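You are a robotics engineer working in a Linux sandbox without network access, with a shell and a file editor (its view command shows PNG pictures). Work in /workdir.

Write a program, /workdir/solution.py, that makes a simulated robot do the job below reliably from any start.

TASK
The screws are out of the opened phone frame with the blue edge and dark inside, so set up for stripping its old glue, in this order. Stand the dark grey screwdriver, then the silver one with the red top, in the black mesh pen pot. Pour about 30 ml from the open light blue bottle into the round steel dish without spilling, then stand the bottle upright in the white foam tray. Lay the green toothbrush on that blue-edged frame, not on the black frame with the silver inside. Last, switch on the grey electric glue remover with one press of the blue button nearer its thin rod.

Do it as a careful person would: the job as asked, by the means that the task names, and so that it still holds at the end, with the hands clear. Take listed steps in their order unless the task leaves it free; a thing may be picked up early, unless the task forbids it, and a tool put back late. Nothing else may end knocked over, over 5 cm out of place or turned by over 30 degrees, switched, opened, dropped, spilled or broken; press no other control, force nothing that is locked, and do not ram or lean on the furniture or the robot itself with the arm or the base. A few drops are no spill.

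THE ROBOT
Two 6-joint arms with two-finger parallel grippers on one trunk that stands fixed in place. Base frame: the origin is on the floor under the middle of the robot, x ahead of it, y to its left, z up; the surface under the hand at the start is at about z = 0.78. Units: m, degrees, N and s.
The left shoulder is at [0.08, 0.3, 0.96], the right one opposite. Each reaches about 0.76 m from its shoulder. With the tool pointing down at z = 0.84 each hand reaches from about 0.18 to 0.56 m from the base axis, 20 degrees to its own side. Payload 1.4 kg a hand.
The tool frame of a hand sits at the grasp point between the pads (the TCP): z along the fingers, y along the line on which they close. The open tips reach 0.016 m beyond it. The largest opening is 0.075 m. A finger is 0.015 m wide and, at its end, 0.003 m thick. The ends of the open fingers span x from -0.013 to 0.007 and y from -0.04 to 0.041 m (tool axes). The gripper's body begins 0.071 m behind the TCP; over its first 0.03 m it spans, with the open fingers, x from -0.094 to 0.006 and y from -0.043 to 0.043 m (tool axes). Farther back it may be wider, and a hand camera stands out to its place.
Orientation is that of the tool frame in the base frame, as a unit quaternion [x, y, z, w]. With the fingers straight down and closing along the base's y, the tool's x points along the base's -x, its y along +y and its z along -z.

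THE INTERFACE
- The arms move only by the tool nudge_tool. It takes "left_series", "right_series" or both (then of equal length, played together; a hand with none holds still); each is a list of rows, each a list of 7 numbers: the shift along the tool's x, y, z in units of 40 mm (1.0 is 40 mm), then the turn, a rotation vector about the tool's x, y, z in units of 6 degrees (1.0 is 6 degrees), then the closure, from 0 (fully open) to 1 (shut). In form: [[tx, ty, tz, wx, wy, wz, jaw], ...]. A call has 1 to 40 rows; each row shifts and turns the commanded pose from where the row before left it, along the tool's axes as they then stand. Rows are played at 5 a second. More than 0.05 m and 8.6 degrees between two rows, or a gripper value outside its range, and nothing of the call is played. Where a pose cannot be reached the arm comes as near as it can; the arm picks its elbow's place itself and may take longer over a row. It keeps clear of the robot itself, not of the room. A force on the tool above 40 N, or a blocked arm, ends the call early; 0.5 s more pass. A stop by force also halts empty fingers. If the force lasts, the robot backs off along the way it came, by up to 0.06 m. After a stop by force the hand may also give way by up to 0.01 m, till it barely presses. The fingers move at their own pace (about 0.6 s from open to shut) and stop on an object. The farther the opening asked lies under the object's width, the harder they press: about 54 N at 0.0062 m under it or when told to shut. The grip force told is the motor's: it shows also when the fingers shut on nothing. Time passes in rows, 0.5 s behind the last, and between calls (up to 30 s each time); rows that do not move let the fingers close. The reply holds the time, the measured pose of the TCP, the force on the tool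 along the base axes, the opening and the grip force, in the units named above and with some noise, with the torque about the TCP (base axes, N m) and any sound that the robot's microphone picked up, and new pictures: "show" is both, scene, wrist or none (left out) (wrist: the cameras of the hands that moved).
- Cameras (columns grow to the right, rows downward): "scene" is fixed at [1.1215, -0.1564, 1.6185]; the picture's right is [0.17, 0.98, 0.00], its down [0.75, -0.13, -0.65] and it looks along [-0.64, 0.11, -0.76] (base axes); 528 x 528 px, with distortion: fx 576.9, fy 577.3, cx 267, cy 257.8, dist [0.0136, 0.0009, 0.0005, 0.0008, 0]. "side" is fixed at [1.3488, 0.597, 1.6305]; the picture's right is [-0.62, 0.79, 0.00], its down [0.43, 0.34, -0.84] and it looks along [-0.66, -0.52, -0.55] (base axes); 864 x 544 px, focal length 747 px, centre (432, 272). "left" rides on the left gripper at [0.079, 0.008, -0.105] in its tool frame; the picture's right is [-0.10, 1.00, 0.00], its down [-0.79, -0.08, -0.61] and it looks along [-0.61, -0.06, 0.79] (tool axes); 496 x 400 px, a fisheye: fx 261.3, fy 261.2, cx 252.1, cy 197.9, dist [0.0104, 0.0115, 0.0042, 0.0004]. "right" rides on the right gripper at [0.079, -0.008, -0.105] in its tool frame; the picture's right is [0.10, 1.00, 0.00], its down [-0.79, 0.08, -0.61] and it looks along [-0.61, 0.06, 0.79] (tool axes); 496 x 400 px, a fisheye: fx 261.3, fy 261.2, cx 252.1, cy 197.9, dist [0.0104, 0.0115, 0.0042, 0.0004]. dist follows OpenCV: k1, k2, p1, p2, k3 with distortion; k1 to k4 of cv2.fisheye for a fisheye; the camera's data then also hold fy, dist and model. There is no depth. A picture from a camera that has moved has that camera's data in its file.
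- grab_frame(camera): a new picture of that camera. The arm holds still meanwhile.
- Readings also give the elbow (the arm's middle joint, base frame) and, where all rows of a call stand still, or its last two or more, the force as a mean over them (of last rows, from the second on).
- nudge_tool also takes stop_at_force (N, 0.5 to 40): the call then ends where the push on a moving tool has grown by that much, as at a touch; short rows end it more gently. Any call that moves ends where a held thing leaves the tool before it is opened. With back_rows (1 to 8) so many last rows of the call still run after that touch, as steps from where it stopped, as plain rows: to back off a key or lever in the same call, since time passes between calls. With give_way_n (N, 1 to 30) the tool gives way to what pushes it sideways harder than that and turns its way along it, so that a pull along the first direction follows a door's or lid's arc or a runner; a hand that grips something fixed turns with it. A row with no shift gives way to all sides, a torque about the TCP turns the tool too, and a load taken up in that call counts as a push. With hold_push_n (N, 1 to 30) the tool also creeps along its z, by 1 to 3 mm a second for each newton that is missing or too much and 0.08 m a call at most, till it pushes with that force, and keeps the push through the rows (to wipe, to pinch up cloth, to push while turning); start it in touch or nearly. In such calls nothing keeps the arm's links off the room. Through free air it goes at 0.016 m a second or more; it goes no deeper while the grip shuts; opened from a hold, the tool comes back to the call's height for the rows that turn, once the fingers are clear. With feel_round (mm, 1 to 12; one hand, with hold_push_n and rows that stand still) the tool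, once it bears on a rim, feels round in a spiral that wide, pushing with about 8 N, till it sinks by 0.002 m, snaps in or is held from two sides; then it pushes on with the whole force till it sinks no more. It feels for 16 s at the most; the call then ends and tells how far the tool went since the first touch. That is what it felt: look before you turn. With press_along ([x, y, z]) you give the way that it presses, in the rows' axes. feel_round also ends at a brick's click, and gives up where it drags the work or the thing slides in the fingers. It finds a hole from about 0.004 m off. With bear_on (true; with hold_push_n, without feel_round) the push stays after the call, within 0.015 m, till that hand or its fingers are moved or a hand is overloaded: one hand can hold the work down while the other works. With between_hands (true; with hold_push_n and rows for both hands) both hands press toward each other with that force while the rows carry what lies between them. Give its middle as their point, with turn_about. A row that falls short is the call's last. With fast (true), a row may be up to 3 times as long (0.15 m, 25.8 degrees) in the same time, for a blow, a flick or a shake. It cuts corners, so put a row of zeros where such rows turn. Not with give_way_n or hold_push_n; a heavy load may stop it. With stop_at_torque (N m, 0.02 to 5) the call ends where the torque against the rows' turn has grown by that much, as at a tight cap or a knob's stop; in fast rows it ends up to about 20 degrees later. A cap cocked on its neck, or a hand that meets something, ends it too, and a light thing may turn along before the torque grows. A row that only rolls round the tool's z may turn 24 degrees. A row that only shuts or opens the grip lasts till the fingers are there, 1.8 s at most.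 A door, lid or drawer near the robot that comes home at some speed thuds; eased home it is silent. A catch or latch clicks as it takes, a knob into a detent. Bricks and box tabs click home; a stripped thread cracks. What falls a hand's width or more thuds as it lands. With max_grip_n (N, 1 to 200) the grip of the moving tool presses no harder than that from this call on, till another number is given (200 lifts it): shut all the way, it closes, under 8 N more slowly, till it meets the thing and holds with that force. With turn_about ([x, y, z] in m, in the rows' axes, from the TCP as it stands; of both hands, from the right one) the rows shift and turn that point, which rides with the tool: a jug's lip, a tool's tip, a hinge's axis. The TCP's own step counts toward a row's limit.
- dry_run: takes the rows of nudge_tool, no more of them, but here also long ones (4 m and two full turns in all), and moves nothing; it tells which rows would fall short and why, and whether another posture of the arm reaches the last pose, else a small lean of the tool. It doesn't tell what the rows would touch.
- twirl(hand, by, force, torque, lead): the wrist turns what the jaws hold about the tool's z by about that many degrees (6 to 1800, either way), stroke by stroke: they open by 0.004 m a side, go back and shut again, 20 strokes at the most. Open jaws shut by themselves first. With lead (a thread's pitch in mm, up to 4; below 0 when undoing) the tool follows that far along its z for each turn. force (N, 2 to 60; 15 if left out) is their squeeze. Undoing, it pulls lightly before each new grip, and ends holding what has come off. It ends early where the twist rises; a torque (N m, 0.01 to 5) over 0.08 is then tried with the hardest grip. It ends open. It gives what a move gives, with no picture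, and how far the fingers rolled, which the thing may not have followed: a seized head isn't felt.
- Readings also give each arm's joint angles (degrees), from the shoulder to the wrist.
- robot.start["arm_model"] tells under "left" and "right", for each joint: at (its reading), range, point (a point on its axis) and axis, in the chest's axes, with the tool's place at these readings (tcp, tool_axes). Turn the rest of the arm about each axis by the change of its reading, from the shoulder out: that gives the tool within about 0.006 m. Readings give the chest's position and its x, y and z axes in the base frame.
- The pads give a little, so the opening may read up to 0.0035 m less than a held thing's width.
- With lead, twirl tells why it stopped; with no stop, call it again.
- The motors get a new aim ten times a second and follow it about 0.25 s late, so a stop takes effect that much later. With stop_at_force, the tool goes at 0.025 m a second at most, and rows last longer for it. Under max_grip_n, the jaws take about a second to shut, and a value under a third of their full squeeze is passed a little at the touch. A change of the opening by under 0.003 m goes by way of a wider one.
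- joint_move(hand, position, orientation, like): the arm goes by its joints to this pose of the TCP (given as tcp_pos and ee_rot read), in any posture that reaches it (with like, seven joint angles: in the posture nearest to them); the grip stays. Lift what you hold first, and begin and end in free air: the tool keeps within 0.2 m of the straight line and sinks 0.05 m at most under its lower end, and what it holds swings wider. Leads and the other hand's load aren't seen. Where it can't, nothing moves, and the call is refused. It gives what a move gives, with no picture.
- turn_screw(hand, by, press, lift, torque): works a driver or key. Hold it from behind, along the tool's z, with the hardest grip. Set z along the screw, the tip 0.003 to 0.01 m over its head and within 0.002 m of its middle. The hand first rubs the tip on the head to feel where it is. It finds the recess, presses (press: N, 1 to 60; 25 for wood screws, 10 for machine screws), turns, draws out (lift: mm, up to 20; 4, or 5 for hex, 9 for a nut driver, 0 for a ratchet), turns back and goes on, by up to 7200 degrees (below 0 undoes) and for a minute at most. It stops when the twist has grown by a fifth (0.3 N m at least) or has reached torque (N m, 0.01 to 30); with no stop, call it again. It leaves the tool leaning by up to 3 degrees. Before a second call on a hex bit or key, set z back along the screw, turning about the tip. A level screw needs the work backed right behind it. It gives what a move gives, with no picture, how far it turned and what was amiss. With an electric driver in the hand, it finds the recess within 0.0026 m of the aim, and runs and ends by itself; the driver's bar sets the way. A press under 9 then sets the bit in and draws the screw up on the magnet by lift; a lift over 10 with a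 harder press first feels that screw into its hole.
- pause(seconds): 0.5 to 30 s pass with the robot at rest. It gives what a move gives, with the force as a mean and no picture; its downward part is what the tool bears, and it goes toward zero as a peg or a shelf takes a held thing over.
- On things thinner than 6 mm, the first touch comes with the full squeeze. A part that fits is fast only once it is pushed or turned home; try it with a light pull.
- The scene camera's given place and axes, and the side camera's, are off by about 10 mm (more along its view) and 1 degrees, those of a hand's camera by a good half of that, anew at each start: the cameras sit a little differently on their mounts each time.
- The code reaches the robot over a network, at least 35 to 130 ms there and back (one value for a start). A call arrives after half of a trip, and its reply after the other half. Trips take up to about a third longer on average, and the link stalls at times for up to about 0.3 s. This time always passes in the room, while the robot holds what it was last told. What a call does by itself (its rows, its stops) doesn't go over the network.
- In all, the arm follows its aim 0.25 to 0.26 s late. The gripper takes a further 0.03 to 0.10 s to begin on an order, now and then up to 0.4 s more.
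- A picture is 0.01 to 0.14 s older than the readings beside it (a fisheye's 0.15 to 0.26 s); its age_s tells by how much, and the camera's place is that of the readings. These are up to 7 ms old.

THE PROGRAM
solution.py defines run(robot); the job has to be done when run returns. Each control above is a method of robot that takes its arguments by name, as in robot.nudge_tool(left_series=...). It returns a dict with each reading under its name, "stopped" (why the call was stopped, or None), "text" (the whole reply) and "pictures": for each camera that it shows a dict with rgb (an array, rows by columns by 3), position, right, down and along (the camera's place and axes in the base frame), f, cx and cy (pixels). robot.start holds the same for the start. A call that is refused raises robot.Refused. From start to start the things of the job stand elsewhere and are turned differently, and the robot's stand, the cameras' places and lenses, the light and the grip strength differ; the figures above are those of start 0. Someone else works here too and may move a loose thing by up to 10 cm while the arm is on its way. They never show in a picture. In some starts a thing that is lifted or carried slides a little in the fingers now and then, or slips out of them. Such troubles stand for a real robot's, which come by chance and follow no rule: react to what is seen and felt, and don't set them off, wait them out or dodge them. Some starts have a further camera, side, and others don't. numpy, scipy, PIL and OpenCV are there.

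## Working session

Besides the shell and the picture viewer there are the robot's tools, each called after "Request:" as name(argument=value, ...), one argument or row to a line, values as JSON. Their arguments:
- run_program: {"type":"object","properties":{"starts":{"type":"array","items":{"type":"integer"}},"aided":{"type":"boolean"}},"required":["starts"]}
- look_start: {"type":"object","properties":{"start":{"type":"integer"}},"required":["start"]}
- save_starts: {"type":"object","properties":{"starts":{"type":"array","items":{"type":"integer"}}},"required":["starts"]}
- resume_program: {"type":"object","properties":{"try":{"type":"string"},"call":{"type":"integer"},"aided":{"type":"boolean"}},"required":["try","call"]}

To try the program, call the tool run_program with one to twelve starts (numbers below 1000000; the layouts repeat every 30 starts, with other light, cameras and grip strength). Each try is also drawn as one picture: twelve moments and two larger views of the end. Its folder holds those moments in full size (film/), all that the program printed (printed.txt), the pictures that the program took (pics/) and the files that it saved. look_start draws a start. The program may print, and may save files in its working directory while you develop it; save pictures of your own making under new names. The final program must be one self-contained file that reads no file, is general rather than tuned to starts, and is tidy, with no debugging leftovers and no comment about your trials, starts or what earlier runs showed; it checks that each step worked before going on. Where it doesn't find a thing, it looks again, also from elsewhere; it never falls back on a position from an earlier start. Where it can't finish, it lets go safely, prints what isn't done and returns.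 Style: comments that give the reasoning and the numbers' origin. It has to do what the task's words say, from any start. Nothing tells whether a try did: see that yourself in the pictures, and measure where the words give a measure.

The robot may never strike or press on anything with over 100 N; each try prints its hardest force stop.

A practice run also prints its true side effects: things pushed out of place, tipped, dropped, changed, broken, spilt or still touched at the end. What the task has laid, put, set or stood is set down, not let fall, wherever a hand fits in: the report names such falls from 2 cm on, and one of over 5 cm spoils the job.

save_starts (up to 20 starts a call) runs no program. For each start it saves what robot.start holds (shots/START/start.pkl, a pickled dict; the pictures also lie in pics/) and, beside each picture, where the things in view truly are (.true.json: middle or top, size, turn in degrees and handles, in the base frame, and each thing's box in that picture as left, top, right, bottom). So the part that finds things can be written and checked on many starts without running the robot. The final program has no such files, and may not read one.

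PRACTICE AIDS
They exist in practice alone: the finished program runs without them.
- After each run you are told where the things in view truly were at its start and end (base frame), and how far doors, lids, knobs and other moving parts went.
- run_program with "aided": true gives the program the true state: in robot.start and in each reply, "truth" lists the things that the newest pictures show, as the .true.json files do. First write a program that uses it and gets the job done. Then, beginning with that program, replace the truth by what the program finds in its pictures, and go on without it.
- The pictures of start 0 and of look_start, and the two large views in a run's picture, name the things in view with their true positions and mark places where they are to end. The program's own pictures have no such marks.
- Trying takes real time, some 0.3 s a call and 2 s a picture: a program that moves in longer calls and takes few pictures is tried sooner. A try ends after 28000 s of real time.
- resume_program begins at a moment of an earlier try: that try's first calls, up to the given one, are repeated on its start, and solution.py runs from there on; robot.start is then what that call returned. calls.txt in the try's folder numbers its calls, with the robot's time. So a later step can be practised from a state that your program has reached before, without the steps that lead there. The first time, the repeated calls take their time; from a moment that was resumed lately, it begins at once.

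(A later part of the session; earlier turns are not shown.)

```bash
cd /workdir && cat src/c_motion.py
```

```text
# ---------------------------------------------------------------------------
# What the arms must keep clear of
# ---------------------------------------------------------------------------

def balls(points, radius):
    """Rows of x, y, z and radius: the form in which all moving shapes are checked."""
    points = np.asarray(points, float)
    return np.concatenate([points, np.broadcast_to(radius, points.shape[:-1])[..., None]], -1)


def carried(frame, shape):
    """A shape of balls given in a frame, in the base frame."""
    return balls(apply(frame, shape[..., :3]), shape[..., 3])


def gap_between(a, b):
    """The least gap between two shapes (or stacks of shapes) of balls."""
    apart = np.linalg.norm(a[..., :, None, :3] - b[..., None, :, :3], axis=-1)
    return (apart - a[..., :, None, 3] - b[..., None, :, 3]).min((-1, -2))


def gap_to_tube(shape, centre, radius, height, wall):
    """The least gap to an upright tube on the bench; a wall thicker than the radius makes it solid."""
    off = np.linalg.norm(shape[..., :2] - centre[:2], axis=-1)
    aside = np.maximum(off - radius, radius - wall - off)
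    above = shape[..., 2] - BENCH - height
    outside = np.hypot(np.maximum(aside, 0), np.maximum(above, 0))
    return (outside + np.minimum(np.maximum(aside, above), 0) - shape[..., 3]).min(-1)


def soft_least(terms):
    """Close to the least of the terms, but it also gains a little from each of the others."""
    return np.where(terms.min(0) > 0, (np.maximum(terms, 1e-6) ** -4).sum(0) ** -0.25, terms.min(0))


class Room:
    """A cautious height map of the bench, plus the tall things of the job as exact shapes."""

    CELL = 0.008
    FLAT, TALLEST = 0.025, 0.26   # phones and tools lying down; a spray can

    def __init__(self):
        self.xs, self.ys = np.arange(-0.1, 1.0, self.CELL), np.arange(-0.95, 0.95, self.CELL)
        self.zs = np.arange(0, self.TALLEST + 0.1, self.CELL)
        # name -> centre, radius, height, wall; the first is the post in the middle of the beam
        self.tubes = {"post": (np.zeros(2), 0.05, 1.0, 0.05)}
        self.shapes = {}   # name -> balls
        self.set_heights(np.full((len(self.xs), len(self.ys)), self.TALLEST))

    def carve(self, views):
        """Wherever a camera sees the bench or its mat through a point, that point is free."""
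        levels = self.zs[self.zs < self.TALLEST]
        grid = plan_grid(self.xs, self.ys, BENCH)
        hull, votes = np.full(grid.shape[:2], self.TALLEST), np.zeros(grid.shape[:2], int)
        for view in views:
            ground = cv2.erode(view.shows(GROUND), np.ones((3, 3)))
            free = np.array([view.sample(ground, grid + z * UP) > 0.9 for z in levels])
            hull = np.minimum(hull, np.where(free.any(0), levels[free.argmax(0)], self.TALLEST))
            votes += free[0]
        # Beside the bench no bench is seen either, but nothing stands there.
        top = np.zeros(votes.shape, np.uint8)
        seen = cv2.erode((votes >= 2).astype(np.uint8), np.ones((3, 3)))
        cv2.fillConvexPoly(top, cv2.convexHull(cv2.findNonZero(seen)), 1)
        hull = ndimage.grey_opening(hull * top, 3)
        # Over a flat thing the carving leaves a tent, which rises no steeper than the cameras look
        # down. Only what is steeper or higher than that counts as tall.
        inward = ndimage.distance_transform_edt(hull > 0, sampling=self.CELL)
        tall = ndimage.binary_dilation(hull > np.minimum(0.045 + inward, 0.12), iterations=5)
        self.set_heights(np.where(tall, hull, np.minimum(hull, self.FLAT)))

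    def set_heights(self, heights):
        self.heights = heights
        solid = self.zs <= heights[..., None]
        self.distance = ndimage.distance_transform_edt(~solid, sampling=self.CELL).astype(np.float32)

    def note_tube(self, name, centre, radius, height, wall):
        """Keep an exact shape for this thing, in place of its coarse outline in the height map."""
        self.tubes[name] = centre, radius, height, wall
        self.flatten(centre, radius + 0.03, self.TALLEST)

    def flatten(self, centre, radius, highest):
        """Round a point, take all that the height map shows up to this height for flat."""
        wrong = ((np.hypot(self.xs[:, None] - centre[0], self.ys - centre[1]) < radius)
                 & (self.heights > self.FLAT) & (self.heights <= highest))
        if wrong.any():
            self.set_heights(np.where(wrong, self.FLAT, self.heights))

    @contextmanager
    def wary(self):
        """Meanwhile the pot and the bottle count as 10 cm wider all round, since someone may have moved them."""
        tubes, top = self.tubes, 0.135   # as high as the longer screwdriver in the pot
        self.tubes = {name: (tube[0], tube[1] + 0.1, top, 1.0) if 0.05 < tube[2] < top else tube
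                      for name, tube in tubes.items()}
        try:
            yield
        finally:
            self.tubes = tubes

    def gap(self, shape, skip=(), over=0.0):
        """The least gap of a shape to the room; the height map counts only from `over` upward."""
        cells = (shape[..., :3] - [self.xs[0], self.ys[0], BENCH - over]) / self.CELL
        distance = ndimage.map_coordinates(self.distance, np.moveaxis(cells, -1, 0), order=1, mode="nearest")
        gaps = [(distance - shape[..., 3]).min(-1)]
        gaps += [gap_to_tube(shape, *tube) for name, tube in self.tubes.items() if name not in skip]
        gaps += [gap_between(shape, other) for name, other in self.shapes.items() if name not in skip]
        return np.min(gaps, 0)


# ---------------------------------------------------------------------------
# One arm: its moves are planned in true poses and sent in the poses that it reads
# ---------------------------------------------------------------------------

# The gripper's body, its motors, and the camera on its stalk (tool frame).
HAND = np.vstack([balls(np.stack(combinations([-0.082, -0.044, -0.006], [-0.032, 0, 0.032], -0.08), 1), 0.017),
                  [[-0.044, 0, -0.115, 0.035], [-0.044, 0, -0.165, 0.04], [-0.085, 0, -0.105, 0.02],
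                   [0.035, 0, -0.118, 0.012], [0.083, 0, -0.112, 0.026]]])
# Two corners of the beam that carries the arms, with the berth that the robot gives it (by dry runs).
BEAM = np.array([[-0.17, -0.45, 0.6], [0.175, 0.45, 0.875]])
NOTHING = np.zeros((0, 4))
# Paces, as metres and degrees in a row.
STEADY, LOADED, GENTLE, CREEP = (0.04, 8.0), (0.025, 5.0), (0.012, 3.0), (0.006, 1.5)
SAFE_TILT = np.radians(56)   # the bottle's narrow neck keeps even a full load in up to about 70 degrees


class Arm:
    def __init__(self, robot, side, survey, room):
        self.robot, self.side, self.survey, self.room = robot, side, survey, room
        self.chain, self.reply = survey.chains[side], robot.start
        self.other = None
        self.aim = self.told             # the commanded pose, which the rows add up from
        self.opening = self.width        # the commanded opening
        self.random = np.random.default_rng(0)
        self.carry(None)

    def carry(self, thing, hold=np.eye(4)):
        """Note what the hand holds, and that thing's pose in the tool frame."""
        self.thing, self.hold = thing, hold
        self.load = carried(hold, thing.shape) if thing else NOTHING

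    # -- readings

    @property
    def told(self):
        return pose(Rotation.from_quat(self.reply[self.side + "_ee_rot"]).as_matrix(),
                    self.reply[self.side + "_tcp_pos"])

    @property
    def tool(self):
        return self.survey.correct(self.side, self.told)

    @property
    def q(self):
        return np.radians(self.reply[self.side + "_joint angles"])[Chain.JOINTS] + self.survey.offsets[self.side]

    @property
    def width(self):
        return self.reply[self.side + "_grip_width"]

    def look(self):
        """A picture from this hand, once it is at rest (the pictures are up to 0.26 s old)."""
        self.send([self.aim], show="wrist")
        picture = self.reply["pictures"][self.side]
        view = self.survey.place(View(self.side, picture, self.told, self.width))
        return view.hide(np.vstack([carried(self.tool, self.load), self.other.bulk()]))

    def bulk(self):
        """Balls that cover the whole arm and its load."""
        fingers = balls(np.vstack([finger_points(self.width, sign, 6) for sign in (-1, 1)]), 0.008)
        return np.vstack([self.limbs(self.q), carried(self.tool, np.vstack([HAND, fingers, self.load]))])

    # -- checks on postures; q may be a whole stack of them

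    def slack(self, q):
        """How far (radians) the joints stay from their ends and from the postures where they jump."""
        told = q - self.survey.offsets[self.side]
        low = self.chain.limits[:, 0].copy()
        low[2] = np.radians(25)   # the arm is fully stretched at 14 degrees
        ends = np.minimum(told - low, self.chain.limits[:, 1] - told).min(-1)
        return np.nan_to_num(np.minimum(ends, 5 * (self.chain.outreach(told) - 0.04)), nan=-1)

    def limbs(self, q):
        """Balls along the upper arm and the forearm, and for the wrist's motor."""
        points, _ = self.chain.joints(q)
        wrist = apply(self.chain.forward(q), self.chain.wrist[None])[..., 0, :]
        part = np.linspace(0, 1, 5)[:, None]
        runs = [points[..., k, None, :] * (1 - part) + points[..., k + 1, None, :] * part for k in (1, 2)]
        return balls(np.concatenate([*runs, (wrist + 1.7 * (points[..., 4, :] - wrist))[..., None, :]], -2), 0.04)

    def gaps(self, q, opening=None, load=None, skip=(), working=False):
        """The least gaps of the arm, the hand, and the fingers with the load; below 0 where the robot would balk.

        When `working`, the fingers and the load may come down among flat things (up to 4 cm).
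        """
        tool, limbs = self.chain.forward(q), self.limbs(q)
        opening, load = self.width if opening is None else opening, self.load if load is None else load
        fingers = balls(np.vstack([finger_points(opening, sign, 10) for sign in (-1, 1)]), 0.0)
        hand, slim = carried(tool, HAND), np.concatenate([carried(tool, fingers), carried(tool, load)], -2)
        whole = np.concatenate([hand, slim[..., ::7, :], limbs[..., -1:, :]], -2)
        to_beam = np.linalg.norm(whole[..., :3] - np.clip(whole[..., :3], *BEAM), axis=-1) - whole[..., 3]
        own = np.min([to_beam.min(-1), gap_between(whole, limbs[..., :4, :]) - 0.02,
                      gap_between(whole[..., len(HAND) - 1:-1, :], limbs[..., 4:9, :]) - 0.015], 0)
        others = np.vstack([self.other.limbs(self.other.q), carried(self.other.tool, HAND[-5:]),
                            carried(self.other.tool, np.array([[0, 0, -0.02, 0.05]]))])
        arm = np.minimum(self.room.gap(limbs[..., 4:, :]),
                         gap_between(np.concatenate([whole, limbs[..., 4:, :]], -2), others) - 0.02)
        return np.array([np.where(own > 0, arm, np.minimum(arm, own)), self.room.gap(hand),
                         self.room.gap(slim, skip, 0.04 if working else 0.0)])

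    def gap(self, q, opening=None):
        """The least gap of all; below 0 also where an open bottle in the hand would lean too far."""
        gap = self.gaps(q, opening).min(0)
        if self.thing and self.thing.spills:
            margin = (self.chain.forward(q) @ self.hold)[..., 2, 2] - np.cos(SAFE_TILT)
            gap = np.where(margin > 0, gap, np.minimum(gap, 0.2 * margin))
        return gap

    def merit(self, legs):
        """How good each of many plans is: 0 is barely possible and 1 is comfortable.

        A leg is: tool poses (plans, steps, 4, 4), the opening, the load, and the things to be touched.
        """
        postures = [self.chain.backward(leg[0]) for leg in legs]
        slack = np.min([self.slack(q).min(-1) for q in postures], 0)
        merit = slack - 10
        possible = np.flatnonzero(slack > 0.03)[:500]
        for part in (possible[i:i + 100] for i in range(0, len(possible), 100)):
            terms = [slack[None, part] / 0.2]
            for q, (_, opening, load, skip) in zip(postures, legs):
                gaps = self.gaps(q[part], opening, load if load.ndim == 2 else load[part, None], skip, True)
                terms.append(np.maximum(gaps.min(-1), -0.1) / [[0.03], [0.02], [0.014]])
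            merit[part] = soft_least(np.vstack(terms))
        return merit

    # -- moves

    def rows(self, aims):
        """The rows that lead from the present commanded pose through these."""
        steps = inverse(np.array([self.aim, *aims[:-1]])) @ np.array(aims)
        closure = np.full(len(steps), np.clip(1 - self.opening / FULL_OPEN, 0, 1))
        return {self.side + "_series": np.c_[steps[:, :3, 3] / 0.04, np.degrees(rotvec(steps)) / 6, closure].tolist()}

    def send(self, aims, **options):
        """Play one row for each of these commanded poses."""
        for i in range(0, len(aims), 40):
            self.reply = self.robot.nudge_tool(**self.rows(aims[i:i + 40]), **options)
            self.aim = aims[i:i + 40][-1]
            trouble = self.reply["stopped"] or next((key for key in self.reply if "out of reach" in key), None)
            # The soft joints trail by up to 13 mm and 2.2 degrees. More means that the robot has
            # held the arm back to keep it clear of itself, which it does without a word.
            if not alike(self.told, self.aim, 0.024, 0.065):
                trouble = trouble or "held back"
            if trouble:
                self.regain_aim()
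                raise Setback(f"the {self.side} arm did not finish its move ({trouble})")

    def regain_aim(self):
        """After a stop the commanded pose is unknown; a move to where the hand is sets it anew."""
        self.aim = self.told
        try:
            self.reply = self.robot.joint_move(
                hand=self.side, position=list(self.reply[self.side + "_tcp_pos"]),
                orientation=list(self.reply[self.side + "_ee_rot"]), like=list(self.reply[self.side + "_joint angles"]))
        except self.robot.Refused:
            pass

    def aims(self, postures, pace):
        """Commanded poses through these true postures, in steps no longer than the pace."""
        told = np.vstack([self.chain.backward(self.aim), postures - self.survey.offsets[self.side]])
        told[0] = np.where(np.isnan(told[0]), told[1], told[0])
        dense = np.vstack([np.linspace(a, b, 2 + int(abs(b - a).max() / 0.02))[1:] for a, b in zip(told, told[1:])])
        dense = np.vstack([told[0], dense])
        tools = self.chain.forward(dense)
        steps = inverse(tools[:-1]) @ tools[1:]
        effort = np.max([np.linalg.norm(steps[:, :3, 3], axis=1) / pace[0],
                         np.degrees(np.linalg.norm(rotvec(steps), axis=1)) / pace[1],
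                         np.degrees(abs(np.diff(dense, axis=0)).max(1)) / (1.5 * pace[1])], 0)
        effort = np.r_[0, np.cumsum(effort + 1e-9)]
        marks = np.linspace(0, effort[-1], int(np.ceil(effort[-1])) + 1)[1:]
        return self.chain.forward(np.stack([np.interp(marks, effort, joint) for joint in dense.T], 1))

    def drive(self, postures, pace=STEADY, **options):
        self.send(self.aims(postures, pace), **options)

    def allowed(self, postures):
        """Whether the robot's own check against meeting itself passes this path."""
        aims = self.aims(postures, STEADY)
        aims = aims[np.unique(np.linspace(0, len(aims) - 1, 40).astype(int))]
        return not any("fall short" in key for key in self.robot.dry_run(**self.rows(aims)))

    def line(self, goal, pace=STEADY, **options):
        """Go straight to a true pose."""
        start = self.tool
        postures = self.chain.backward(np.array([blend(start, goal, part) for part in np.linspace(0, 1, 9)[1:]]))
        if self.slack(postures[-1]) < -0.02 or np.isnan(postures).any():
            raise Setback(f"the {self.side} arm cannot follow its path")
        self.drive(postures, pace, **options)

    def settle(self, goal, within=0.001):
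        """The soft joints stop some millimetres short; aim beyond the goal until the hand is there."""
        wanted, offsets = self.chain.backward(goal), self.survey.offsets[self.side]
        for _ in range(5):
            aim = self.chain.backward(self.aim) + 0.85 * (wanted - self.chain.backward(self.tool))
            # Friction and sag make up 13 mm and 2.2 degrees at most; a longer lead would be pressing on something.
            if apart(self.tool, goal) < within or not alike(*self.chain.forward(np.array([aim, wanted - offsets])), 0.016, 0.05):
                break
            self.drive([aim + offsets], GENTLE)
        return apart(self.tool, goal)

    def travel(self, goal):
        """Go to a true pose by a path of postures that keeps clear of everything."""
        start, end = self.q, self.chain.backward(goal)
        if self.slack(end) < 0:
            raise Setback(f"the {self.side} arm cannot reach its goal")
        ends = self.gap(np.array([start, end]))

        def berth(a, b):
            """The least gap on an edge; leaving and arriving at a tight spot does not count."""
            run = np.linspace(a, b, 3 + int(abs(b - a).max() / 0.04))
            gaps, tools = self.gap(run), self.chain.forward(run)
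            excused = np.min([ends[k] - 0.004 + 0.15 * apart(tools, tool) for k, tool in enumerate((self.tool, goal))], 0)
            return gaps[gaps < excused].min(initial=1) if self.slack(run[1:]).min() > -0.02 else -1

        # A roadmap of postures: above and behind both ends, then ever more scattered ones.
        nodes = [self.chain.backward(shift(z=rise) @ tool @ shift(z=-back)) for tool in (self.tool, goal)
                 for rise, back in ((0.05, 0), (0.11, 0), (0.04, 0.05))]
        nodes, berths = [start, end] + [q for q in nodes if self.slack(q) > 0], {}
        for wanted, scatter in zip(np.geomspace(0.03, 0.01, 14), np.linspace(0.1, 0.45, 14)):
            lengths = abs(np.array(nodes)[:, None] - nodes).max(-1) + 0.1
            while True:   # edges are checked only once they lie on the shortest route
                for edge, gap in berths.items():
                    lengths[edge] *= gap >= wanted
                before = csgraph.dijkstra(lengths, indices=0, return_predecessors=True)[1]
                if before[1] < 0:
                    break
                route = [1]
                while route[0]:
                    route.insert(0, before[route[0]])
                unchecked = [edge for edge in zip(route, route[1:]) if edge not in berths]
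                if not unchecked:
                    return self.drive(np.array(nodes)[route[1:]], LOADED if self.thing else STEADY)
                berths[unchecked[-1]] = berth(*(nodes[k] for k in unchecked[-1]))
            more = start + self.random.random((80, 1)) * (end - start)
            more += scatter * self.random.normal([0, -0.7, 0, -0.4, 0, 0], 1, more.shape)
            more = more[self.slack(more) > 0.05]
            nodes += list(more[self.gap(more) > 0.035][:3])
        raise Setback(f"the {self.side} arm finds no clear path")

    def grip(self, opening, **options):
        self.opening = opening
        self.send([self.aim], **options)
```

```bash
cd /workdir && cat src/z_dev.py src/z_res.py; ls runs | tail -20; awk '/== checkpoint 4/,0' runs/028_start30/out.txt | cut -c1-230 | grep -v '^\[truth\]' | head -150
```

```text
import pickle, time, traceback, io, sys, glob
JOB=[];FIX=[np.eye(4)]
TRUE={'dark grey screwdriver':'grey precision screwdriver','silver screwdriver':'silver precision screwdriver','green toothbrush':'cleaning toothbrush','light blue bottle':'alcohol bottle','pen pot':'pen pot','steel dish':'steel screw dish','blue-edged phone frame':'blue phone frame','glue remover':'glue remover power button'}
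CENTRE={'dark grey screwdriver':[-.0065,0,0],'silver screwdriver':[.0645,0,0],'green toothbrush':[0,0,0],'light blue bottle':[0,0,.061]}
def tie(job):
    pairs=[(job.robot.truth[TRUE[m.name]]['centre'][:2],f[:2,3]) for m,f in job.places.items() if m in(POT,DISH,FRAME,REMOVER,BOTTLE,TOOTHBRUSH) and TRUE[m.name] in job.robot.truth]
    pairs=[p for p in pairs if np.linalg.norm(p[0]-p[1])<.035]
    if len(pairs)>2:
        a,b=np.array(pairs).swapaxes(0,1);A,B=(a-a.mean(0))@[1,1j],(b-b.mean(0))@[1,1j];R=turn('z',np.angle((B*A.conj()).sum()))
        FIX[0]=shift(*b.mean(0))@R@shift(*-a.mean(0));P('   [tie]',show(FIX[0]),(1000*(apply(FIX[0],np.c_[a,0*a[:,0]])[:,:2]-b)).round(0).tolist())
class Rec:
    def __init__(s,robot): s.robot=robot;s.start=robot.start;s.Refused=robot.Refused;s.log=[('start',{},robot.start)];s.truth={};s.held=np.zeros(4);s.base=0;s.see(robot.start)
    def see(s,r):
        T=[t for t in r.get('truth',None) or [] if 'centre' in t];names=[t['name'] for t in T]
        for t in T:
            if any(w in t['name'] for w in('band','swivel','pick','pin','phone screw','board','battery','leg','rod')) or t['name']=='phone': continue
            o=s.truth.setdefault(t['name'],t);held=None
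            if JOB:
                for arm in JOB[0].arms.values():
                    if arm.thing and TRUE[arm.thing.name]==t['name']: held=arm
            if held and held.side+'_tcp_pos' in r:
                tool=JOB[0].survey.correct(held.side,pose(Rotation.from_quat(r[held.side+'_ee_rot']).as_matrix(),r[held.side+'_tcp_pos']))
                th=tool@held.hold;c=apply(FIX[0],np.array([t['centre']]))[0];mid=CENTRE[held.thing.name]
                e=1000*(apply(inverse(tool),c[None])[0]-apply(held.hold,np.array([mid]))[0])
                tilt=np.degrees(np.arccos(th[2,2])) if held.thing is BOTTLE else np.degrees(np.arcsin(abs(th[2,0])))
                now=np.r_[e,t.get('tilt',0)-tilt]
                if abs(now-s.held).max()>2.5 or 'pictures' in r and r['pictures']: P('   [held]',s.base+len(s.log)-1,'err',e.round(0),'tilt',t.get('tilt'),'%.1f'%tilt,'w',r[held.side+'_grip_width']);s.held=now
                s.truth[t['name']]=t
            elif not held and np.linalg.norm(np.subtract(o['centre'],t['centre']))>.004:
                P('   [truth]',t['name'],o['centre'],'->',t['centre'],t.get('yaw'),t.get('tilt'),'call',s.base+len(s.log)-1);s.truth[t['name']]=t
    def __getattr__(s,n):
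        def f(**k):
            r=getattr(s.robot,n)(**k);s.log.append((n,k,{a:b for a,b in r.items() if a not in('pictures','text')}));s.see(r)
            if r.get('stopped') or any('sound' in key or 'heard' in key for key in r): P('   [call %d]'%(s.base+len(s.log)-1),r.get('stopped'),{key:v for key,v in r.items() if 'sound' in key or 'heard' in key})
            return r
        return f
    def save(s): pickle.dump(s.log,open('log.pkl','wb'))
np.set_printoptions(suppress=True,precision=3,linewidth=200)
F=open('out.txt','w');NV=[0];REC=[None]
def P(*a): print(*a,file=F,flush=True)
def show(a):
    if isinstance(a,Model): return a.name
    if isinstance(a,View):
        NV[0]+=1;cv2.imwrite('v%03d.png'%NV[0],a.lens['rgb'][...,::-1]);pickle.dump((a.camera,a.lens,a.told_tool,a.tool,a.frame,REC[0] and len(REC[0].log)-1),open('v%03d.pkl'%NV[0],'wb'));return '<v%03d %s>'%(NV[0],a.camera)
    if isinstance(a,list) and a and isinstance(a[0],View): return ' '.join(map(show,a))
    if isinstance(a,np.ndarray) and a.shape==(4,4): return '(%.1f %.1f %.1f |%.0f)'%(*(1000*a[:3,3]),np.degrees(heading(a)))
    if isinstance(a,(float,np.floating)): return '%.4f'%a
    return str(a)
import resource
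RSS=lambda:resource.getrusage(resource.RUSAGE_SELF).ru_maxrss//1000
T0=time.time()
def note(*a): P('%4d %4.0f %4.0f'%(REC[0].base+len(REC[0].log)-1,time.process_time(),time.time()-T0) if REC[0] else '',*map(show,a))
def _view(t):
    cam,lens,tt,tool,frame,wob,us=t;v=View(cam,lens);v.told_tool,v.tool,v.frame,v.wobble=tt,tool,frame,wob;v.usable=us.astype(np.float32);v.tones[...,3]=v.usable;return v
class Pk(pickle.Pickler):
    def persistent_id(s,o):
        if isinstance(o,Rec): return 'robot'
        if isinstance(o,Model): return [k for k,v in globals().items() if v is o][0]
        if (isinstance(o,type) or o is _view) and globals().get(o.__name__) is o and o.__module__==Rec.__module__: return o.__name__
    def reducer_override(s,o):
        if type(o) is View: return _view,((o.camera,o.lens,o.told_tool,o.tool,o.frame,o.wobble,o.usable.astype(np.uint8)),)
        return NotImplemented
def load(path,robot):
    class Un(pickle.Unpickler):
        def persistent_load(s,k): return robot if k=='robot' else globals()[k]
    n,job=Un(open(path,'rb')).load()
    if robot is not None: robot.base=n
    S=job.survey
    if not hasattr(S,'recent'): S.recent=[];S.sightings={(S.views[v],m):r for (v,m),r in S.sightings.items()}
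    return job
def check(job,name):
    if name in '01': return
    if not JOB: JOB.append(job);tie(job)
    n=job.robot.base+len(job.robot.log)-1;Pk(open('ck_%s.pkl'%name,'wb')).dump((n,job));P('== checkpoint',name,'call',n,'rss',RSS())
exp=run
def run(robot):
    robot=REC[0]=Rec(robot)
    try: exp(robot)
    except Exception: P(traceback.format_exc()); print('EXC')
    finally: P('== end rss',RSS());robot.save()
def exp(robot):
    job=load('/workdir/runs/020_start5/ck_4.pkl',robot)
    for m in (BOTTLE,):
        job.room.tubes.pop(m.name,None)
        views=job.survey.views
        job.remember(m,m.find(views,TopView(views,m.level,*job.EXTENT))[0][1]); note(m,job.places[m])
    job.work(STEPS[4:])
026_start26
026_start27
026_start28
026_start29
027_start15
027_start19
027_start2
027_start22
027_start26
027_start27
027_start29
027_start9
028_start30
028_start31
028_start35
028_start36
028_start41
028_start42
028_start43
028_start44
== checkpoint 4 call 127 rss 414
 132   89  555 locate steel dish 0.8900 (644.0 -151.9 780.0 |0) <v035 right> <v036 right>
 136   92  574 locate white foam tray 0.9822 (727.1 -301.4 780.0 |-88) <v037 right> <v038 right>
 140   95  591 locate light blue bottle 0.8512 (627.6 -273.1 780.0 |0) <v039 right> <v040 right>
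 141   96  595 plan light blue bottle left -11.0000 [ 0.914 -0.927  1.086  0.075  2.187  0.378  0.399  0.088 -0.022 -0.899]
 141   98  598 plan light blue bottle right 0.6350 [ 0.753 -0.204  1.028  0.074  2.068 -0.394  0.209  0.076  0.024  2.228]
 143   98  604 hover light blue bottle 0.9586 (629.1 -271.6 780.0 |0) 0.0022 <v041 right>
 149   98  611 down light blue bottle 0.0008 (629.4 -271.6 851.2 |168)
 151   98  617 shut light blue bottle 0.0352 <v042 right>
   [held] 152 err [ 1. -2.  0.] tilt 2 2.2 w 0.0352
   [held] 153 err [ 0. -1.  1.] tilt 2 2.2 w 0.0352
 153   98  624 hold light blue bottle 0.0352 <v043 right> (62.1 0.0 34.8 |158)
 153   99  624 slide 0.7463 (0.7 0.0 2.3 |0) -0.8271
   [held] 154 err [-0.  1. -0.] tilt 49 49.3 w 0.0352
   [held] 156 err [ 1.  2. -0.] tilt 49 49.8 w 0.0352
 156   99  635 hold light blue bottle 0.0352 <v044 right> (62.1 0.0 34.8 |158)
 156   99  636 slide 0.6532 (1.1 0.0 3.0 |0) -1.0826
 156   99  636 there? steel dish 0.8647 0.0049 <v045 right>
 156   99  636 gauge 0 0.0000 1.0000 (644.0 -151.9 780.0 |0) <v046 right>
 156  100  637 way light blue bottle right 0.8228 [-1.483  0.762 -0.317  0.068]
   [held] 157 err [-0. -2.  1.] tilt 50 49.4 w 0.0352
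 159  101  648 near pen pot 0.2570 0.7319 0.2018
   [held] 160 err [ 3. -1.  3.] tilt 24 24.7 w 0.0352
   [held] 162 err [ 3. -1.  3.] tilt 24 24.7 w 0.0352
   [held] 164 err [ 3. -1.  2.] tilt 24 24.8 w 0.0352
 164  105  683 locate pen pot 0.8776 (473.6 36.0 780.0 |0) <v047 left> <v048 left>
   [held] 166 err [ 1. -3.  3.] tilt 47 48.9 w 0.0352
   [held] 168 err [ 0. -3.  3.] tilt 48 49.9 w 0.0352
 168  105  702 hold light blue bottle 0.0352 <v049 right> (62.1 0.0 34.8 |158)
 168  105  703 slide 0.7052 (1.4 0.0 2.8 |0) -1.8957
 170  105  706 there? steel dish 0.9332 0.0017 <v050 right> <v051 scene> <v052 side>
   [held] 171 err [ 3. -3.  3.] tilt 67 68.8 w 0.0352
   [held] 178 err [ 3. -3.  4.] tilt 81 83.0 w 0.0352
 178  106  745 tipped 83.0000 84.3560 82.9943 [-0.003  0.01   0.087] <v053 right>
   [held] 179 err [ 1. -3.  4.] tilt 49 50.1 w 0.0352
   [held] 180 err [3. 2. 2.] tilt 49 49.7 w 0.0352
   [held] 182 err [3. 3. 2.] tilt 49 49.6 w 0.0352
 182  106  769 hold light blue bottle 0.0352 <v054 right> (62.1 0.0 34.8 |158)
 182  106  769 slide 0.6582 (2.3 0.0 3.3 |0) -3.9828
 182  106  769 there? steel dish 0.8633 0.0022 <v055 right>
 182  106  769 gauge 0 4.1258 0.9977 (644.0 -151.9 780.0 |0) <v056 right>
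   [held] 183 err [-1. -3. -1.] tilt 51 49.5 w 0.0352
 185  107  779 near pen pot 0.2648 0.7240 0.2007
   [held] 186 err [ 2. -1.  0.] tilt 22 20.6 w 0.0352
   [held] 188 err [ 1. -1.  0.] tilt 22 20.8 w 0.0352
   [held] 190 err [ 1. -1.  0.] tilt 22 20.8 w 0.0352
 190  110  812 locate pen pot 0.9149 (472.3 35.8 780.0 |0) <v057 left> <v058 left>
   [held] 192 err [-2. -2. -1.] tilt 50 49.0 w 0.0352
   [held] 194 err [-2. -3. -1.] tilt 51 49.7 w 0.0352
 194  110  835 hold light blue bottle 0.0352 <v059 right> (61.8 0.0 42.3 |160)
 194  111  835 slide 0.7065 (-1.4 0.0 0.1 |0) 3.0004
 196  111  838 there? steel dish 0.9313 0.0015 <v060 right> <v061 scene> <v062 side>
   [held] 197 err [ 2. -3.  0.] tilt 70 68.7 w 0.0352
   [held] 204 err [ 2. -3.  0.] tilt 84 82.9 w 0.0352
 204  111  905 tipped 83.0410 84.3681 82.8620 [-0.003  0.011  0.085] <v063 right>
   [held] 205 err [-2. -3. -1.] tilt 51 49.7 w 0.0352
   [held] 206 err [ 2.  2. -2.] tilt 49 49.2 w 0.0352
   [held] 208 err [ 2.  3. -2.] tilt 49 49.4 w 0.0352
 208  111  937 hold light blue bottle 0.0352 <v064 right> (61.8 0.0 42.3 |160)
 208  111  937 slide 0.6665 (-0.3 0.0 0.1 |0) 0.3185
 208  111  937 there? steel dish 0.8623 0.0021 <v065 right>
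 208  111  937 gauge 0 3.7260 0.9995 (644.0 -151.9 780.0 |0) <v066 right>
   [held] 209 err [-1. -2. -1.] tilt 51 49.5 w 0.0352
 211  112  950 near pen pot 0.2651 0.7221 0.2001
   [held] 212 err [ 4. -1.  3.] tilt 17 20.8 w 0.0352
   [held] 214 err [ 4. -1.  4.] tilt 17 20.8 w 0.0352
   [held] 216 err [ 4. -1.  4.] tilt 17 21.0 w 0.0352
 216  116  989 locate pen pot 0.8812 (470.5 34.5 780.0 |0) <v067 left> <v068 left>
   [held] 218 err [ 2. -3.  4.] tilt 47 49.3 w 0.0352
   [held] 221 err [ 2. -3.  3.] tilt 47 49.9 w 0.0352
 221  116 1015 hold light blue bottle 0.0352 <v069 right> (61.8 0.0 42.3 |160)
 221  116 1016 slide 0.7182 (2.6 0.0 2.2 |0) -2.0496
 223  116 1019 there? steel dish 0.9271 0.0010 <v070 right> <v071 scene> <v072 side>
   [held] 224 err [ 5. -3.  4.] tilt 66 68.9 w 0.0352
   [held] 230 err [ 4. -3.  4.] tilt 83 86.2 w 0.0352
 230  116 1069 tipped 86.3620 87.3928 86.1865 [-0.004  0.011  0.08 ] <v073 right>
   [held] 232 err [5. 2. 2.] tilt 49 48.9 w 0.0352
   [held] 234 err [5. 2. 1.] tilt 49 49.4 w 0.0352
 234  116 1103 hold light blue bottle 0.0352 <v074 right> (61.8 0.0 42.3 |160)
 234  116 1104 slide 0.6440 (1.7 0.0 3.2 |0) -0.3212
 234  117 1104 there? steel dish 0.8634 0.0022 <v075 right>
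 234  117 1104 gauge 0 4.1258 0.9969 (644.0 -151.9 780.0 |0) <v076 right>
   [held] 235 err [ 2. -2.  3.] tilt 47 49.8 w 0.0352
 237  117 1116 near pen pot 0.2667 0.7235 0.1993
   [held] 238 err [ 4. -1.  4.] tilt 17 21.0 w 0.0352
   [held] 240 err [ 4. -1.  4.] tilt 17 21.1 w 0.0352
   [held] 242 err [ 4. -1.  4.] tilt 17 21.2 w 0.0352
 242  120 1151 locate pen pot 0.8968 (471.6 35.2 780.0 |0) <v077 left> <v078 left>
   [held] 245 err [ 1. -2.  3.] tilt 47 49.8 w 0.0352
   [held] 246 err [ 1. -2.  3.] tilt 47 49.8 w 0.0352
 246  121 1177 hold light blue bottle 0.0352 <v079 right> (61.8 0.0 42.3 |160)
 246  121 1178 slide 0.7108 (2.6 0.0 2.3 |0) -1.4258
 248  121 1181 there? steel dish 0.9265 0.0013 <v080 right> <v081 scene> <v082 side>
   [held] 249 err [ 4. -2.  4.] tilt 66 68.9 w 0.0352
   [held] 255 err [ 5. -3.  4.] tilt 86 89.6 w 0.0352
 255  121 1256 tipped 89.6864 90.7460 89.6469 [-0.003  0.011  0.077] <v083 right>
   [held] 256 err [ 1. -3.  4.] tilt 47 49.9 w 0.0352
   [held] 257 err [5. 2. 1.] tilt 49 49.1 w 0.0352
   [held] 261 err [4. 3. 1.] tilt 49 49.4 w 0.0352
 261  121 1280 hold light blue bottle 0.0352 <v084 right> (61.8 0.0 42.3 |160)
 261  121 1280 slide 0.6456 (1.2 0.0 3.1 |0) 0.0553
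 261  121 1280 there? steel dish 0.8636 0.0021 <v085 right>
 261  121 1280 gauge 0 9.5041 0.9901 (644.0 -151.9 780.0 |0) <v086 right>
   [held] 262 err [ 1. -2.  3.] tilt 47 49.5 w 0.0352
 264  122 1290 near pen pot 0.2660 0.7234 0.1997
   [held] 265 err [ 5. -1.  6.] tilt 12 20.6 w 0.035
   [held] 267 err [ 5. -1.  7.] tilt 12 20.7 w 0.035
   [held] 269 err [ 5. -1.  7.] tilt 12 20.7 w 0.035
 269  125 1319 locate pen pot 0.9408 (471.2 35.2 780.0 |0) <v087 left> <v088 left>
   [held] 271 err [ 3. -3.  6.] tilt 43 49.0 w 0.035
   [held] 273 err [ 3. -3.  6.] tilt 44 49.8 w 0.035
 273  125 1339 hold light blue bottle 0.0350 <v089 right> (61.8 0.0 42.3 |160)
 273  126 1340 slide 0.7078 (4.3 0.0 4.1 |0) -5.7620
   [held] 274 err [ 2. -3.  0.] tilt 48 49.3 w 0.035
 276  126 1346 near pen pot 0.2760 0.7232 0.2004
   [held] 279 err [ 1. -1.  1.] tilt 12 15.1 w 0.035
   [held] 281 err [ 2. -1.  2.] tilt 12 15.1 w 0.035
 281  130 1387 locate pen pot 0.9316 (471.1 35.1 780.0 |0) <v090 left> <v091 left>
   [held] 289 err [ 3. -2.  1.] tilt 48 50.0 w 0.035
 289  130 1418 hold light blue bottle 0.0350 <v092 right> (61.5 0.0 52.4 |162)
 289  130 1419 slide 0.6876 (0.1 0.0 0.0 |0) -0.6020
 291  131 1423 there? steel dish 0.9459 0.0013 <v093 right> <v094 scene> <v095 side>
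   [held] 299 err [ 3. -3.  3.] tilt 84 88.3 w 0.0348
 299  131 1477 tipped 88.0001 89.5730 88.3279 [-0.003  0.011  0.078] <v096 right>
   [held] 300 err [-1. -3.  2.] tilt 47 50.2 w 0.0348
   [held] 301 err [ 2.  2. -0.] tilt 49 49.1 w 0.0348
   [held] 303 err [ 2.  2. -0.] tilt 49 49.3 w 0.0348
 303  131 1504 hold light blue bottle 0.0348 <v097 right> (61.5 0.0 52.4 |162)
 303  131 1504 slide 0.6366 (-1.2 0.0 1.4 |0) -1.5096
 303  131 1504 there? steel dish 0.8644 0.0024 <v098 right>
 303  131 1505 gauge 0 9.9319 0.9886 (644.0 -151.9 780.0 |0) <v099 right>
   [held] 304 err [-1. -2.  1.] tilt 46 49.5 w 0.0348
 306  132 1515 near pen pot 0.2790 0.7215 0.2005
   [held] 308 err [ 1. -1.  4.] tilt 6 15.2 w 0.0348
   [held] 309 err [ 1. -1.  4.] tilt 6 15.2 w 0.0348
   [held] 311 err [ 1. -1.  4.] tilt 6 15.3 w 0.0348
 311  135 1549 locate pen pot 0.8721 (470.8 35.1 780.0 |0) <v100 left> <v101 left>
   [held] 313 err [-1. -3.  3.] tilt 42 48.6 w 0.0348
   [held] 315 err [-1. -3.  3.] tilt 44 49.8 w 0.0348
 315  135 1571 hold light blue bottle 0.0348 <v102 right> (61.5 0.0 52.4 |162)
 315  135 1571 slide 0.6894 (0.4 0.0 1.2 |0) -6.2562
 315  138 1574 way light blue bottle right 0.2477 [-1.73   0.635 -0.6    0.073]
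   [held] 316 err [ 3. -3.  0.] tilt 48 49.7 w 0.0348
 318  139 1586 near pen pot 0.2846 0.7243 0.2006
   [held] 320 err [ 2. -0.  1.] tilt 6 9.0 w 0.0348
   [held] 321 err [ 2. -0.  1.] tilt 6 9.0 w 0.0348
   [held] 323 err [ 2. -0.  2.] tilt 6 8.9 w 0.0348
 323  142 1620 locate pen pot 0.8990 (472.1 35.4 780.0 |0) <v103 left> <v104 left>
   [held] 325 err [ 0. -3. -0.] tilt 47 48.5 w 0.0348
   [held] 327 err [-1. -4.  0.] tilt 48 49.8 w 0.0348
```

```bash
cd /workdir && awk '/== checkpoint 4/,0' runs/028_start30/out.txt | cut -c1-200 | grep -v 'near pen\|locate pen\|there?' | sed -n '125,215p'
```

```text
 327  142 1642 slide 0.6942 (1.5 0.0 -1.1 |0) -1.2231
   [held] 330 err [ 3. -3.  1.] tilt 67 68.8 w 0.0348
   [held] 337 err [ 3. -4.  2.] tilt 84 86.2 w 0.0348
 337  143 1701 tipped 86.2619 87.7298 86.1992 [-0.001  0.011  0.082] <v109 right>
   [held] 338 err [-0. -3.  1.] tilt 48 49.5 w 0.0348
   [held] 339 err [ 3.  2. -2.] tilt 50 49.9 w 0.0348
   [held] 341 err [ 3.  3. -2.] tilt 50 50.0 w 0.0348
 341  143 1727 hold light blue bottle 0.0348 <v110 right> (55.8 0.0 60.1 |164)
 341  143 1727 slide 0.6174 (0.0 0.0 0.2 |0) -0.5221
 341  143 1728 gauge 0 9.5041 0.9906 (644.0 -151.9 780.0 |0) <v112 right>
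 341  146 1731 way light blue bottle right 0.2477 [ 2.218 -0.226  0.6    0.075]
   [held] 343 err [2. 6. 1.] tilt 48 49.5 w 0.0348
   [held] 346 err [2. 4. 0.] tilt 49 50.2 w 0.0348
 346  146 1762 hold light blue bottle 0.0348 <v113 right> (55.8 0.0 60.1 |164)
 346  146 1763 slide 0.6427 (0.4 0.0 -0.8 |0) -0.9248
   [held] 355 err [3. 4. 1.] tilt 88 89.6 w 0.0348
 355  147 1847 tipped 89.6988 90.8985 89.5576 [ 0.004 -0.008  0.084] <v117 right>
   [held] 356 err [-1.  3.  0.] tilt 49 49.7 w 0.0348
   [held] 358 err [ 0.  1. -3.] tilt 50 50.2 w 0.0348
   [held] 359 err [ 0.  1. -3.] tilt 50 50.2 w 0.0348
 359  147 1887 hold light blue bottle 0.0348 <v118 right> (55.8 0.0 60.1 |164)
 359  147 1888 slide 0.6217 (0.2 0.0 0.1 |0) -0.5710
 359  147 1888 gauge 0 17.4616 0.9575 (644.0 -151.9 780.0 |0) <v120 right>
 359  150 1891 way light blue bottle right 0.2453 [-1.674  0.643 -0.6    0.068]
   [held] 360 err [ 1. -3.  1.] tilt 48 49.5 w 0.0348
   [held] 365 err [ 2. -1.  1.] tilt 6 8.6 w 0.0348
   [held] 367 err [ 2. -1.  1.] tilt 6 8.7 w 0.0348
   [held] 371 err [-0. -3.  1.] tilt 48 49.3 w 0.0348
 371  154 1975 hold light blue bottle 0.0348 <v123 right> (55.8 0.0 60.1 |164)
 371  155 1975 slide 0.6869 (0.3 0.0 0.1 |0) 0.2284
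   [held] 374 err [ 2. -4.  2.] tilt 67 68.7 w 0.0348
   [held] 381 err [ 2. -5.  2.] tilt 90 92.1 w 0.0348
 381  155 2053 tipped 92.2834 93.6250 92.1035 [-0.001  0.011  0.077] <v127 right>
   [held] 383 err [ 2.  3. -1.] tilt 51 49.9 w 0.0348
   [held] 385 err [ 2.  3. -1.] tilt 51 50.1 w 0.0348
 385  155 2083 hold light blue bottle 0.0348 <v128 right> (55.8 0.0 60.1 |164)
 385  155 2084 slide 0.6254 (0.3 0.0 0.4 |0) -3.6961
 385  156 2084 gauge 0 26.6655 0.9785 (644.0 -151.9 780.0 |0) <v130 right>
 385  158 2087 way light blue bottle right 0.2459 [-1.702  0.628 -0.6    0.076]
   [held] 386 err [-1. -1.  1.] tilt 46 49.8 w 0.0348
   [held] 389 err [ 1. -1.  3.] tilt 1 8.6 w 0.0348
   [held] 391 err [ 1. -1.  3.] tilt 1 8.7 w 0.0348
   [held] 393 err [ 1. -1.  4.] tilt 1 8.7 w 0.0348
   [held] 395 err [-1. -3.  4.] tilt 44 49.0 w 0.0348
   [held] 397 err [-2. -4.  3.] tilt 44 49.8 w 0.0348
 397  163 2167 hold light blue bottle 0.0348 <v133 right> (55.8 0.0 60.1 |164)
 397  163 2167 slide 0.6776 (1.3 0.0 0.5 |0) -5.1538
 397  166 2170 way light blue bottle right 0.0026 [-1.693  0.654 -0.6    0.088]
 397  166 2170 SETBACK the light blue bottle cannot get there as it is held
   [held] 398 err [ 2. -0.  2.] tilt 0 3.4 w 0.0348
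 400  167 2191 way light blue bottle right 1.7925 [902.125]
   [held] 401 err [ 0. -1.  2.] tilt 2 0.6 w 0.0348
   [held] 403 err [ 1. -1.  2.] tilt 2 0.1 w 0.0348
 403  167 2208 hold light blue bottle 0.0348 <v134 right> (51.5 0.0 65.3 |165)
 403  168 2208 slide 0.6587 (-0.8 0.0 1.0 |0) 0.4815
   [held] 410 err [ 0. -1.  1.] tilt 1 0.3 w 0.0348
 410  168 2226 put light blue bottle 0.0023 0.0348 <v135 right>
   [held] 411 err [-5.  1. -3.] tilt 0 0.6 w 0.0598
 418  171 2257 locate steel dish 0.9155 (644.3 -149.5 780.0 |0) <v136 right> <v137 right>
 422  174 2278 locate white foam tray 0.9889 (727.1 -299.3 780.0 |-88) <v138 right> <v139 right>
 426  176 2301 locate light blue bottle 0.9461 (592.5 -413.5 780.0 |-45) <v140 right> <v141 right>
 427  177 2305 plan light blue bottle left -11.0000 [ 0.682 -2.333  1.026  0.068  1.391  1.254  0.383  0.071 -0.016  2.974]
 427  179 2308 plan light blue bottle right 0.5826 [ 0.047 -1.371  0.965  0.076 -1.483  1.154 -0.231  0.071  0.009  1.926]
 429  179 2321 hover light blue bottle 0.8814 (590.2 -400.8 780.0 |-45) 0.0129 <v142 right>
 440  179 2335 down light blue bottle 0.0014 (591.9 -405.0 853.4 |101)
 442  179 2340 shut light blue bottle 0.0358 <v143 right>
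   [held] 443 err [12. -4. 23.] tilt 2 1.4 w 0.0348
   [held] 444 err [11. -4. 23.] tilt 2 1.2 w 0.0348
 444  179 2348 hold light blue bottle 0.0348 <v144 right> (59.6 -0.0 38.8 |130)
 444  180 2348 slide 0.4882 (14.0 0.0 13.9 |0) -1.2676
   [held] 445 err [13.  1. 18.] tilt 47 49.4 w 0.0348
   [held] 447 err [13.  1. 18.] tilt 47 49.2 w 0.0348
 447  180 2366 hold light blue bottle 0.0348 <v145 right> (59.6 -0.0 38.8 |130)
 447  180 2366 slide 0.4007 (-1.5 0.0 1.1 |0) -9.5479
 447  180 2366 gauge 0 29.4917 0.9732 (644.3 -149.5 780.0 |0) <v147 right>
== checkpoint 5 call 447 rss 425
 447  181 2367 way light blue bottle right 0.8215 [-0.025  1.833]
   [held] 448 err [17. -0. 19.] tilt 3 0.7 w 0.0348
   [held] 450 err [18.  0. 20.] tilt 3 0.5 w 0.0348
 450  181 2382 hold light blue bottle 0.0348 <v148 right> (59.6 -0.0 38.8 |130)
 450  182 2382 slide 0.3886 (0.6 0.0 -0.9 |0) -12.6899
   [held] 453 err [16. -2. 20.] tilt 1 1.7 w 0.0348
 455  182 2394 SETBACK the right arm did not finish its move (held back)
   [held] 457 err [20. -2. 22.] tilt 23 21.0 w 0.0348
 459  183 2410 way light blue bottle right 1.3206 [712.814]
   [held] 463 err [22. -1. 27.] tilt 20 21.4 w 0.0346
   [held] 465 err [22. -1. 26.] tilt 20 21.4 w 0.0346
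   [held] 467 err [22. -1. 26.] tilt 20 21.4 w 0.0346
   [held] 469 err [23.  3. 29.] tilt 2 3.2 w 0.0344
   [held] 470 err [23.  3. 29.] tilt 4 0.2 w 0.0344
   [held] 471 err [23.  3. 29.] tilt 4 0.2 w 0.0344
```

```bash
cd /workdir && cat src/f_cell.py; grep -h 'near ' runs/02[5-8]_start*/out.txt | awk '{n=NF; if ($(n-1)>0.62 && $n>0.02) print}' | cut -c15-100 | sort | awk '{k=$2" "$3" "sprintf("%.2f %.2f",$(NF-1),$NF); c[k]++} END {for (k in c) print k, c[k]}' | sort
```

```text
# ---------------------------------------------------------------------------
# Getting to know the bench
# ---------------------------------------------------------------------------

class Cell:
    """The robot at its bench: both arms, the calibration and the obstacles."""

    def __init__(self, robot):
        self.robot, self.room = robot, Room()
        self.survey = Survey({side: Chain(robot.start, side) for side in SIDES})
        self.arms = {side: Arm(robot, side, self.survey, self.room) for side in SIDES}
        self.arms["left"].other, self.arms["right"].other = self.arms["right"], self.arms["left"]
        self.fixed = [camera for camera in ("scene", "side") if camera in robot.start["pictures"]]

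    def overview(self):
        """New pictures from the fixed cameras."""
        return [self.survey.place(View(camera, self.robot.grab_frame(camera=camera)["pictures"][camera]))
                for camera in self.fixed]

    def rest_pose(self, arm):
        """High and drawn in, where the hand hides nothing and is clear of the tallest thing."""
        return shift(0.27, arm.chain.base[1], BENCH + 0.33) @ turn("y", -0.6) @ DOWN

    def park(self, arm):
        if np.linalg.norm((arm.tool - self.rest_pose(arm))[:3, 3]) > 0.03:
            arm.travel(self.rest_pose(arm))

    def rise(self, arm):
        """Leave the start posture. Nothing is known of the bench yet, so the way is upward."""
        rest, straight = arm.chain.backward(self.rest_pose(arm)), arm.chain.backward(shift(z=0.04) @ arm.tool)
        # A tightly folded arm has its camera against itself: it leans back as a whole and stretches its wrist.
        folded = arm.q + np.radians([[0, -12, 0, 0, 0, 0], [0, -12, 0, -15, 0, 0]])
        for first in (straight[None], folded):
            # The elbow has to open before the wrist bends.
            path = np.vstack([first, np.r_[rest[:3], min(first[-1, 3], rest[3]), rest[4:]], rest])
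            if not np.isnan(path).any() and arm.allowed(path):
                return arm.drive(path)
        self.park(arm)

    def look_round(self, arm, count):
        """Take pictures of the bench from postures as unlike each other as possible."""
        survey = self.survey
        mine = [view for view in survey.views if view.camera == arm.side]
        tried = [np.nan_to_num(arm.chain.backward(view.tool)) for view in mine]
        size = 2500
        tools = (shift(*arm.chain.base[:2]) @ turn("z", arm.random.uniform(-1.3, 1.3, size))
                 @ shift(x=arm.random.uniform(0.25, 0.55, size), z=BENCH + arm.random.uniform(0.14, 0.36, size))
                 @ turn("y", -arm.random.uniform(-0.1, 0.7, size)) @ turn("x", arm.random.uniform(-0.45, 0.45, size))
                 @ DOWN @ turn("z", arm.random.uniform(-1.6, 1.6, size)))
        q = arm.chain.backward(tools)
        good = arm.slack(q) > 0.12
        good[good] = arm.gap(q[good], FULL_OPEN) > 0.035
        tools, q = tools[good], q[good]
        # How many of the marks near this arm each picture would show, within 0.45 m and 45 degrees.
        marks = survey.marks[np.linalg.norm(survey.marks - arm.chain.base, axis=1) < 0.72]
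        lines = apply(inverse(tools @ inverse(mine[0].tool) @ mine[0].frame), marks)
        far = np.linalg.norm(lines, axis=-1)
        shown = ((far < 0.45) & (lines[..., 2] > 0.7 * far) & (lines[..., 1] < 0)).sum(1)
        good = shown >= np.percentile(shown, 60)
        tools, q, chosen = tools[good], q[good], []
        for _ in range(count):
            unlike = np.linalg.norm((q[:, None] - np.array(tried)) * [1.3, 1.3, 1, 1, 1.3, 0.7], axis=-1).min(1)
            chosen.append(unlike.argmax())
            tried.append(q[chosen[-1]])
        arm.opening, views = FULL_OPEN, []
        while chosen:
            nearest = min(chosen, key=lambda k: abs(q[k] - arm.q).max())
            chosen.remove(nearest)
            arm.travel(tools[nearest])
            views.append(survey.add(arm.look()))
        return views

    def get_bearings(self):
        """Calibrate the cameras and the arms, and map the obstacles."""
        pictures = self.robot.start["pictures"]
        for arm in self.arms.values():
            self.rise(arm)
        for view in self.overview():
            self.survey.add(view)
        for side, arm in self.arms.items():
            told = pose(Rotation.from_quat(self.robot.start[side + "_ee_rot"]).as_matrix(),
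                        self.robot.start[side + "_tcp_pos"])
            self.survey.add(View(side, pictures[side], told, self.robot.start[side + "_grip_width"]))
        for side, arm in self.arms.items():
            self.look_round(arm, 4)             # above everything that could stand there
            self.room.carve(self.survey.views)
            self.look_round(arm, 3)             # lower, now that the obstacles are known
            self.survey.find_tips([view for view in self.survey.views if view.camera == side][1:])
            self.park(arm)
        self.room.carve(self.survey.views)

    def watch(self):
        """New pictures from the fixed cameras, without what the arms hide."""
        bulk = np.vstack([arm.bulk() for arm in self.arms.values()])
        return [view.hide(bulk) for view in self.overview()]

    def viewpoint(self, arms, point, slant, leeway=1.1, far=0.19, avoid=()):
        """An arm and its pose for a close view of a point: `slant` off the vertical, unlike those in `avoid`."""
        options = []
        for size, reach in ((1500, (1, 1.6)), (20000, (1, 1.6)), (20000, (1.4, 2.0)), (20000, (1.9, 2.6))):
            for arm in arms:
                draw = arm.random.uniform
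                slants = draw(max(slant - leeway, 0), min(slant + leeway, 1.1), size * (12 if arm.thing else 1))[:60000]
                swing, roll = draw(-np.pi, np.pi, (2, len(slants)))
                ray, away = turn("z", swing) @ turn("y", slants), far * draw(*reach, len(slants))
                # The point is to lie in the picture's upper half, clear of the fingers and beside any load.
                beside = draw(0.45, 0.6, len(slants)) * np.sign(draw(-1, 1, len(slants))) * bool(arm.thing)
                tools = (pose(position=point) @ ray @ shift(z=away) @ turn("z", roll)
                         @ DOWN @ turn("x", beside) @ turn("y", 0.36) @ shift(-0.079, 0, 0.105))
                q = arm.chain.backward(tools)
                cost = (abs(slants - slant) + 4 * away + 0.1 * abs(q - arm.q).max(1) + 0.3 * bool(arm.thing)
                        + 6 * np.max([0 * away] + [ray[:, :3, 2] @ unit(view.eye - point) - 0.8 for view in avoid], 0))
                good = np.flatnonzero(arm.slack(q) > 0.08)
                if arm.thing and arm.thing.spills:
                    good = good[(tools[good] @ arm.hold)[:, 2, 2] > np.cos(SAFE_TILT)]
                good = good[np.argsort(cost[good])[:600]]
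                good = good[arm.gap(q[good], None if arm.thing else FULL_OPEN) > 0.03] if len(good) else good
                options += [(cost[k], arm, tools[k]) for k in good[:1]]
            if options:
                return min(options, key=lambda option: option[0])[1:]
        raise Setback("no hand can get a close view")

    def peek(self, point, slant=0.0, **options):
        """A close picture of a point, by whichever hand has the better view."""
        with self.room.wary():
            low = [arm for arm in self.arms.values() if arm.gap(arm.q) < 0.01]
        for arm in low:
            self.park(arm)
        with self.room.wary():
            arm, tool = self.viewpoint(self.arms.values(), point, slant, **options)
            self.park(arm.other)
            if not arm.thing:
                arm.opening = FULL_OPEN
            arm.travel(tool)
        return self.survey.tie(arm.look())
pen pot 0.64 0.16 4
pen pot 0.65 0.02 1
pen pot 0.65 0.15 5
pen pot 0.65 0.17 1
pen pot 0.65 0.18 1
pen pot 0.65 0.22 1
pen pot 0.66 0.15 1
pen pot 0.66 0.17 1
pen pot 0.66 0.23 4
pen pot 0.67 0.21 2
pen pot 0.68 0.17 2
pen pot 0.69 0.02 1
pen pot 0.69 0.14 1
pen pot 0.69 0.18 1
pen pot 0.69 0.20 2
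pen pot 0.69 0.23 2
pen pot 0.70 0.16 1
pen pot 0.70 0.19 1
pen pot 0.70 0.20 1
pen pot 0.70 0.22 1
pen pot 0.70 0.23 1
pen pot 0.71 0.17 2
pen pot 0.71 0.18 3
pen pot 0.72 0.13 1
pen pot 0.72 0.20 9
pen pot 0.73 0.18 1
pen pot 0.73 0.20 1
pen pot 0.74 0.18 2
pen pot 0.74 0.20 1
pen pot 0.75 0.15 1
pen pot 0.76 0.16 1
pen pot 0.76 0.18 1
```

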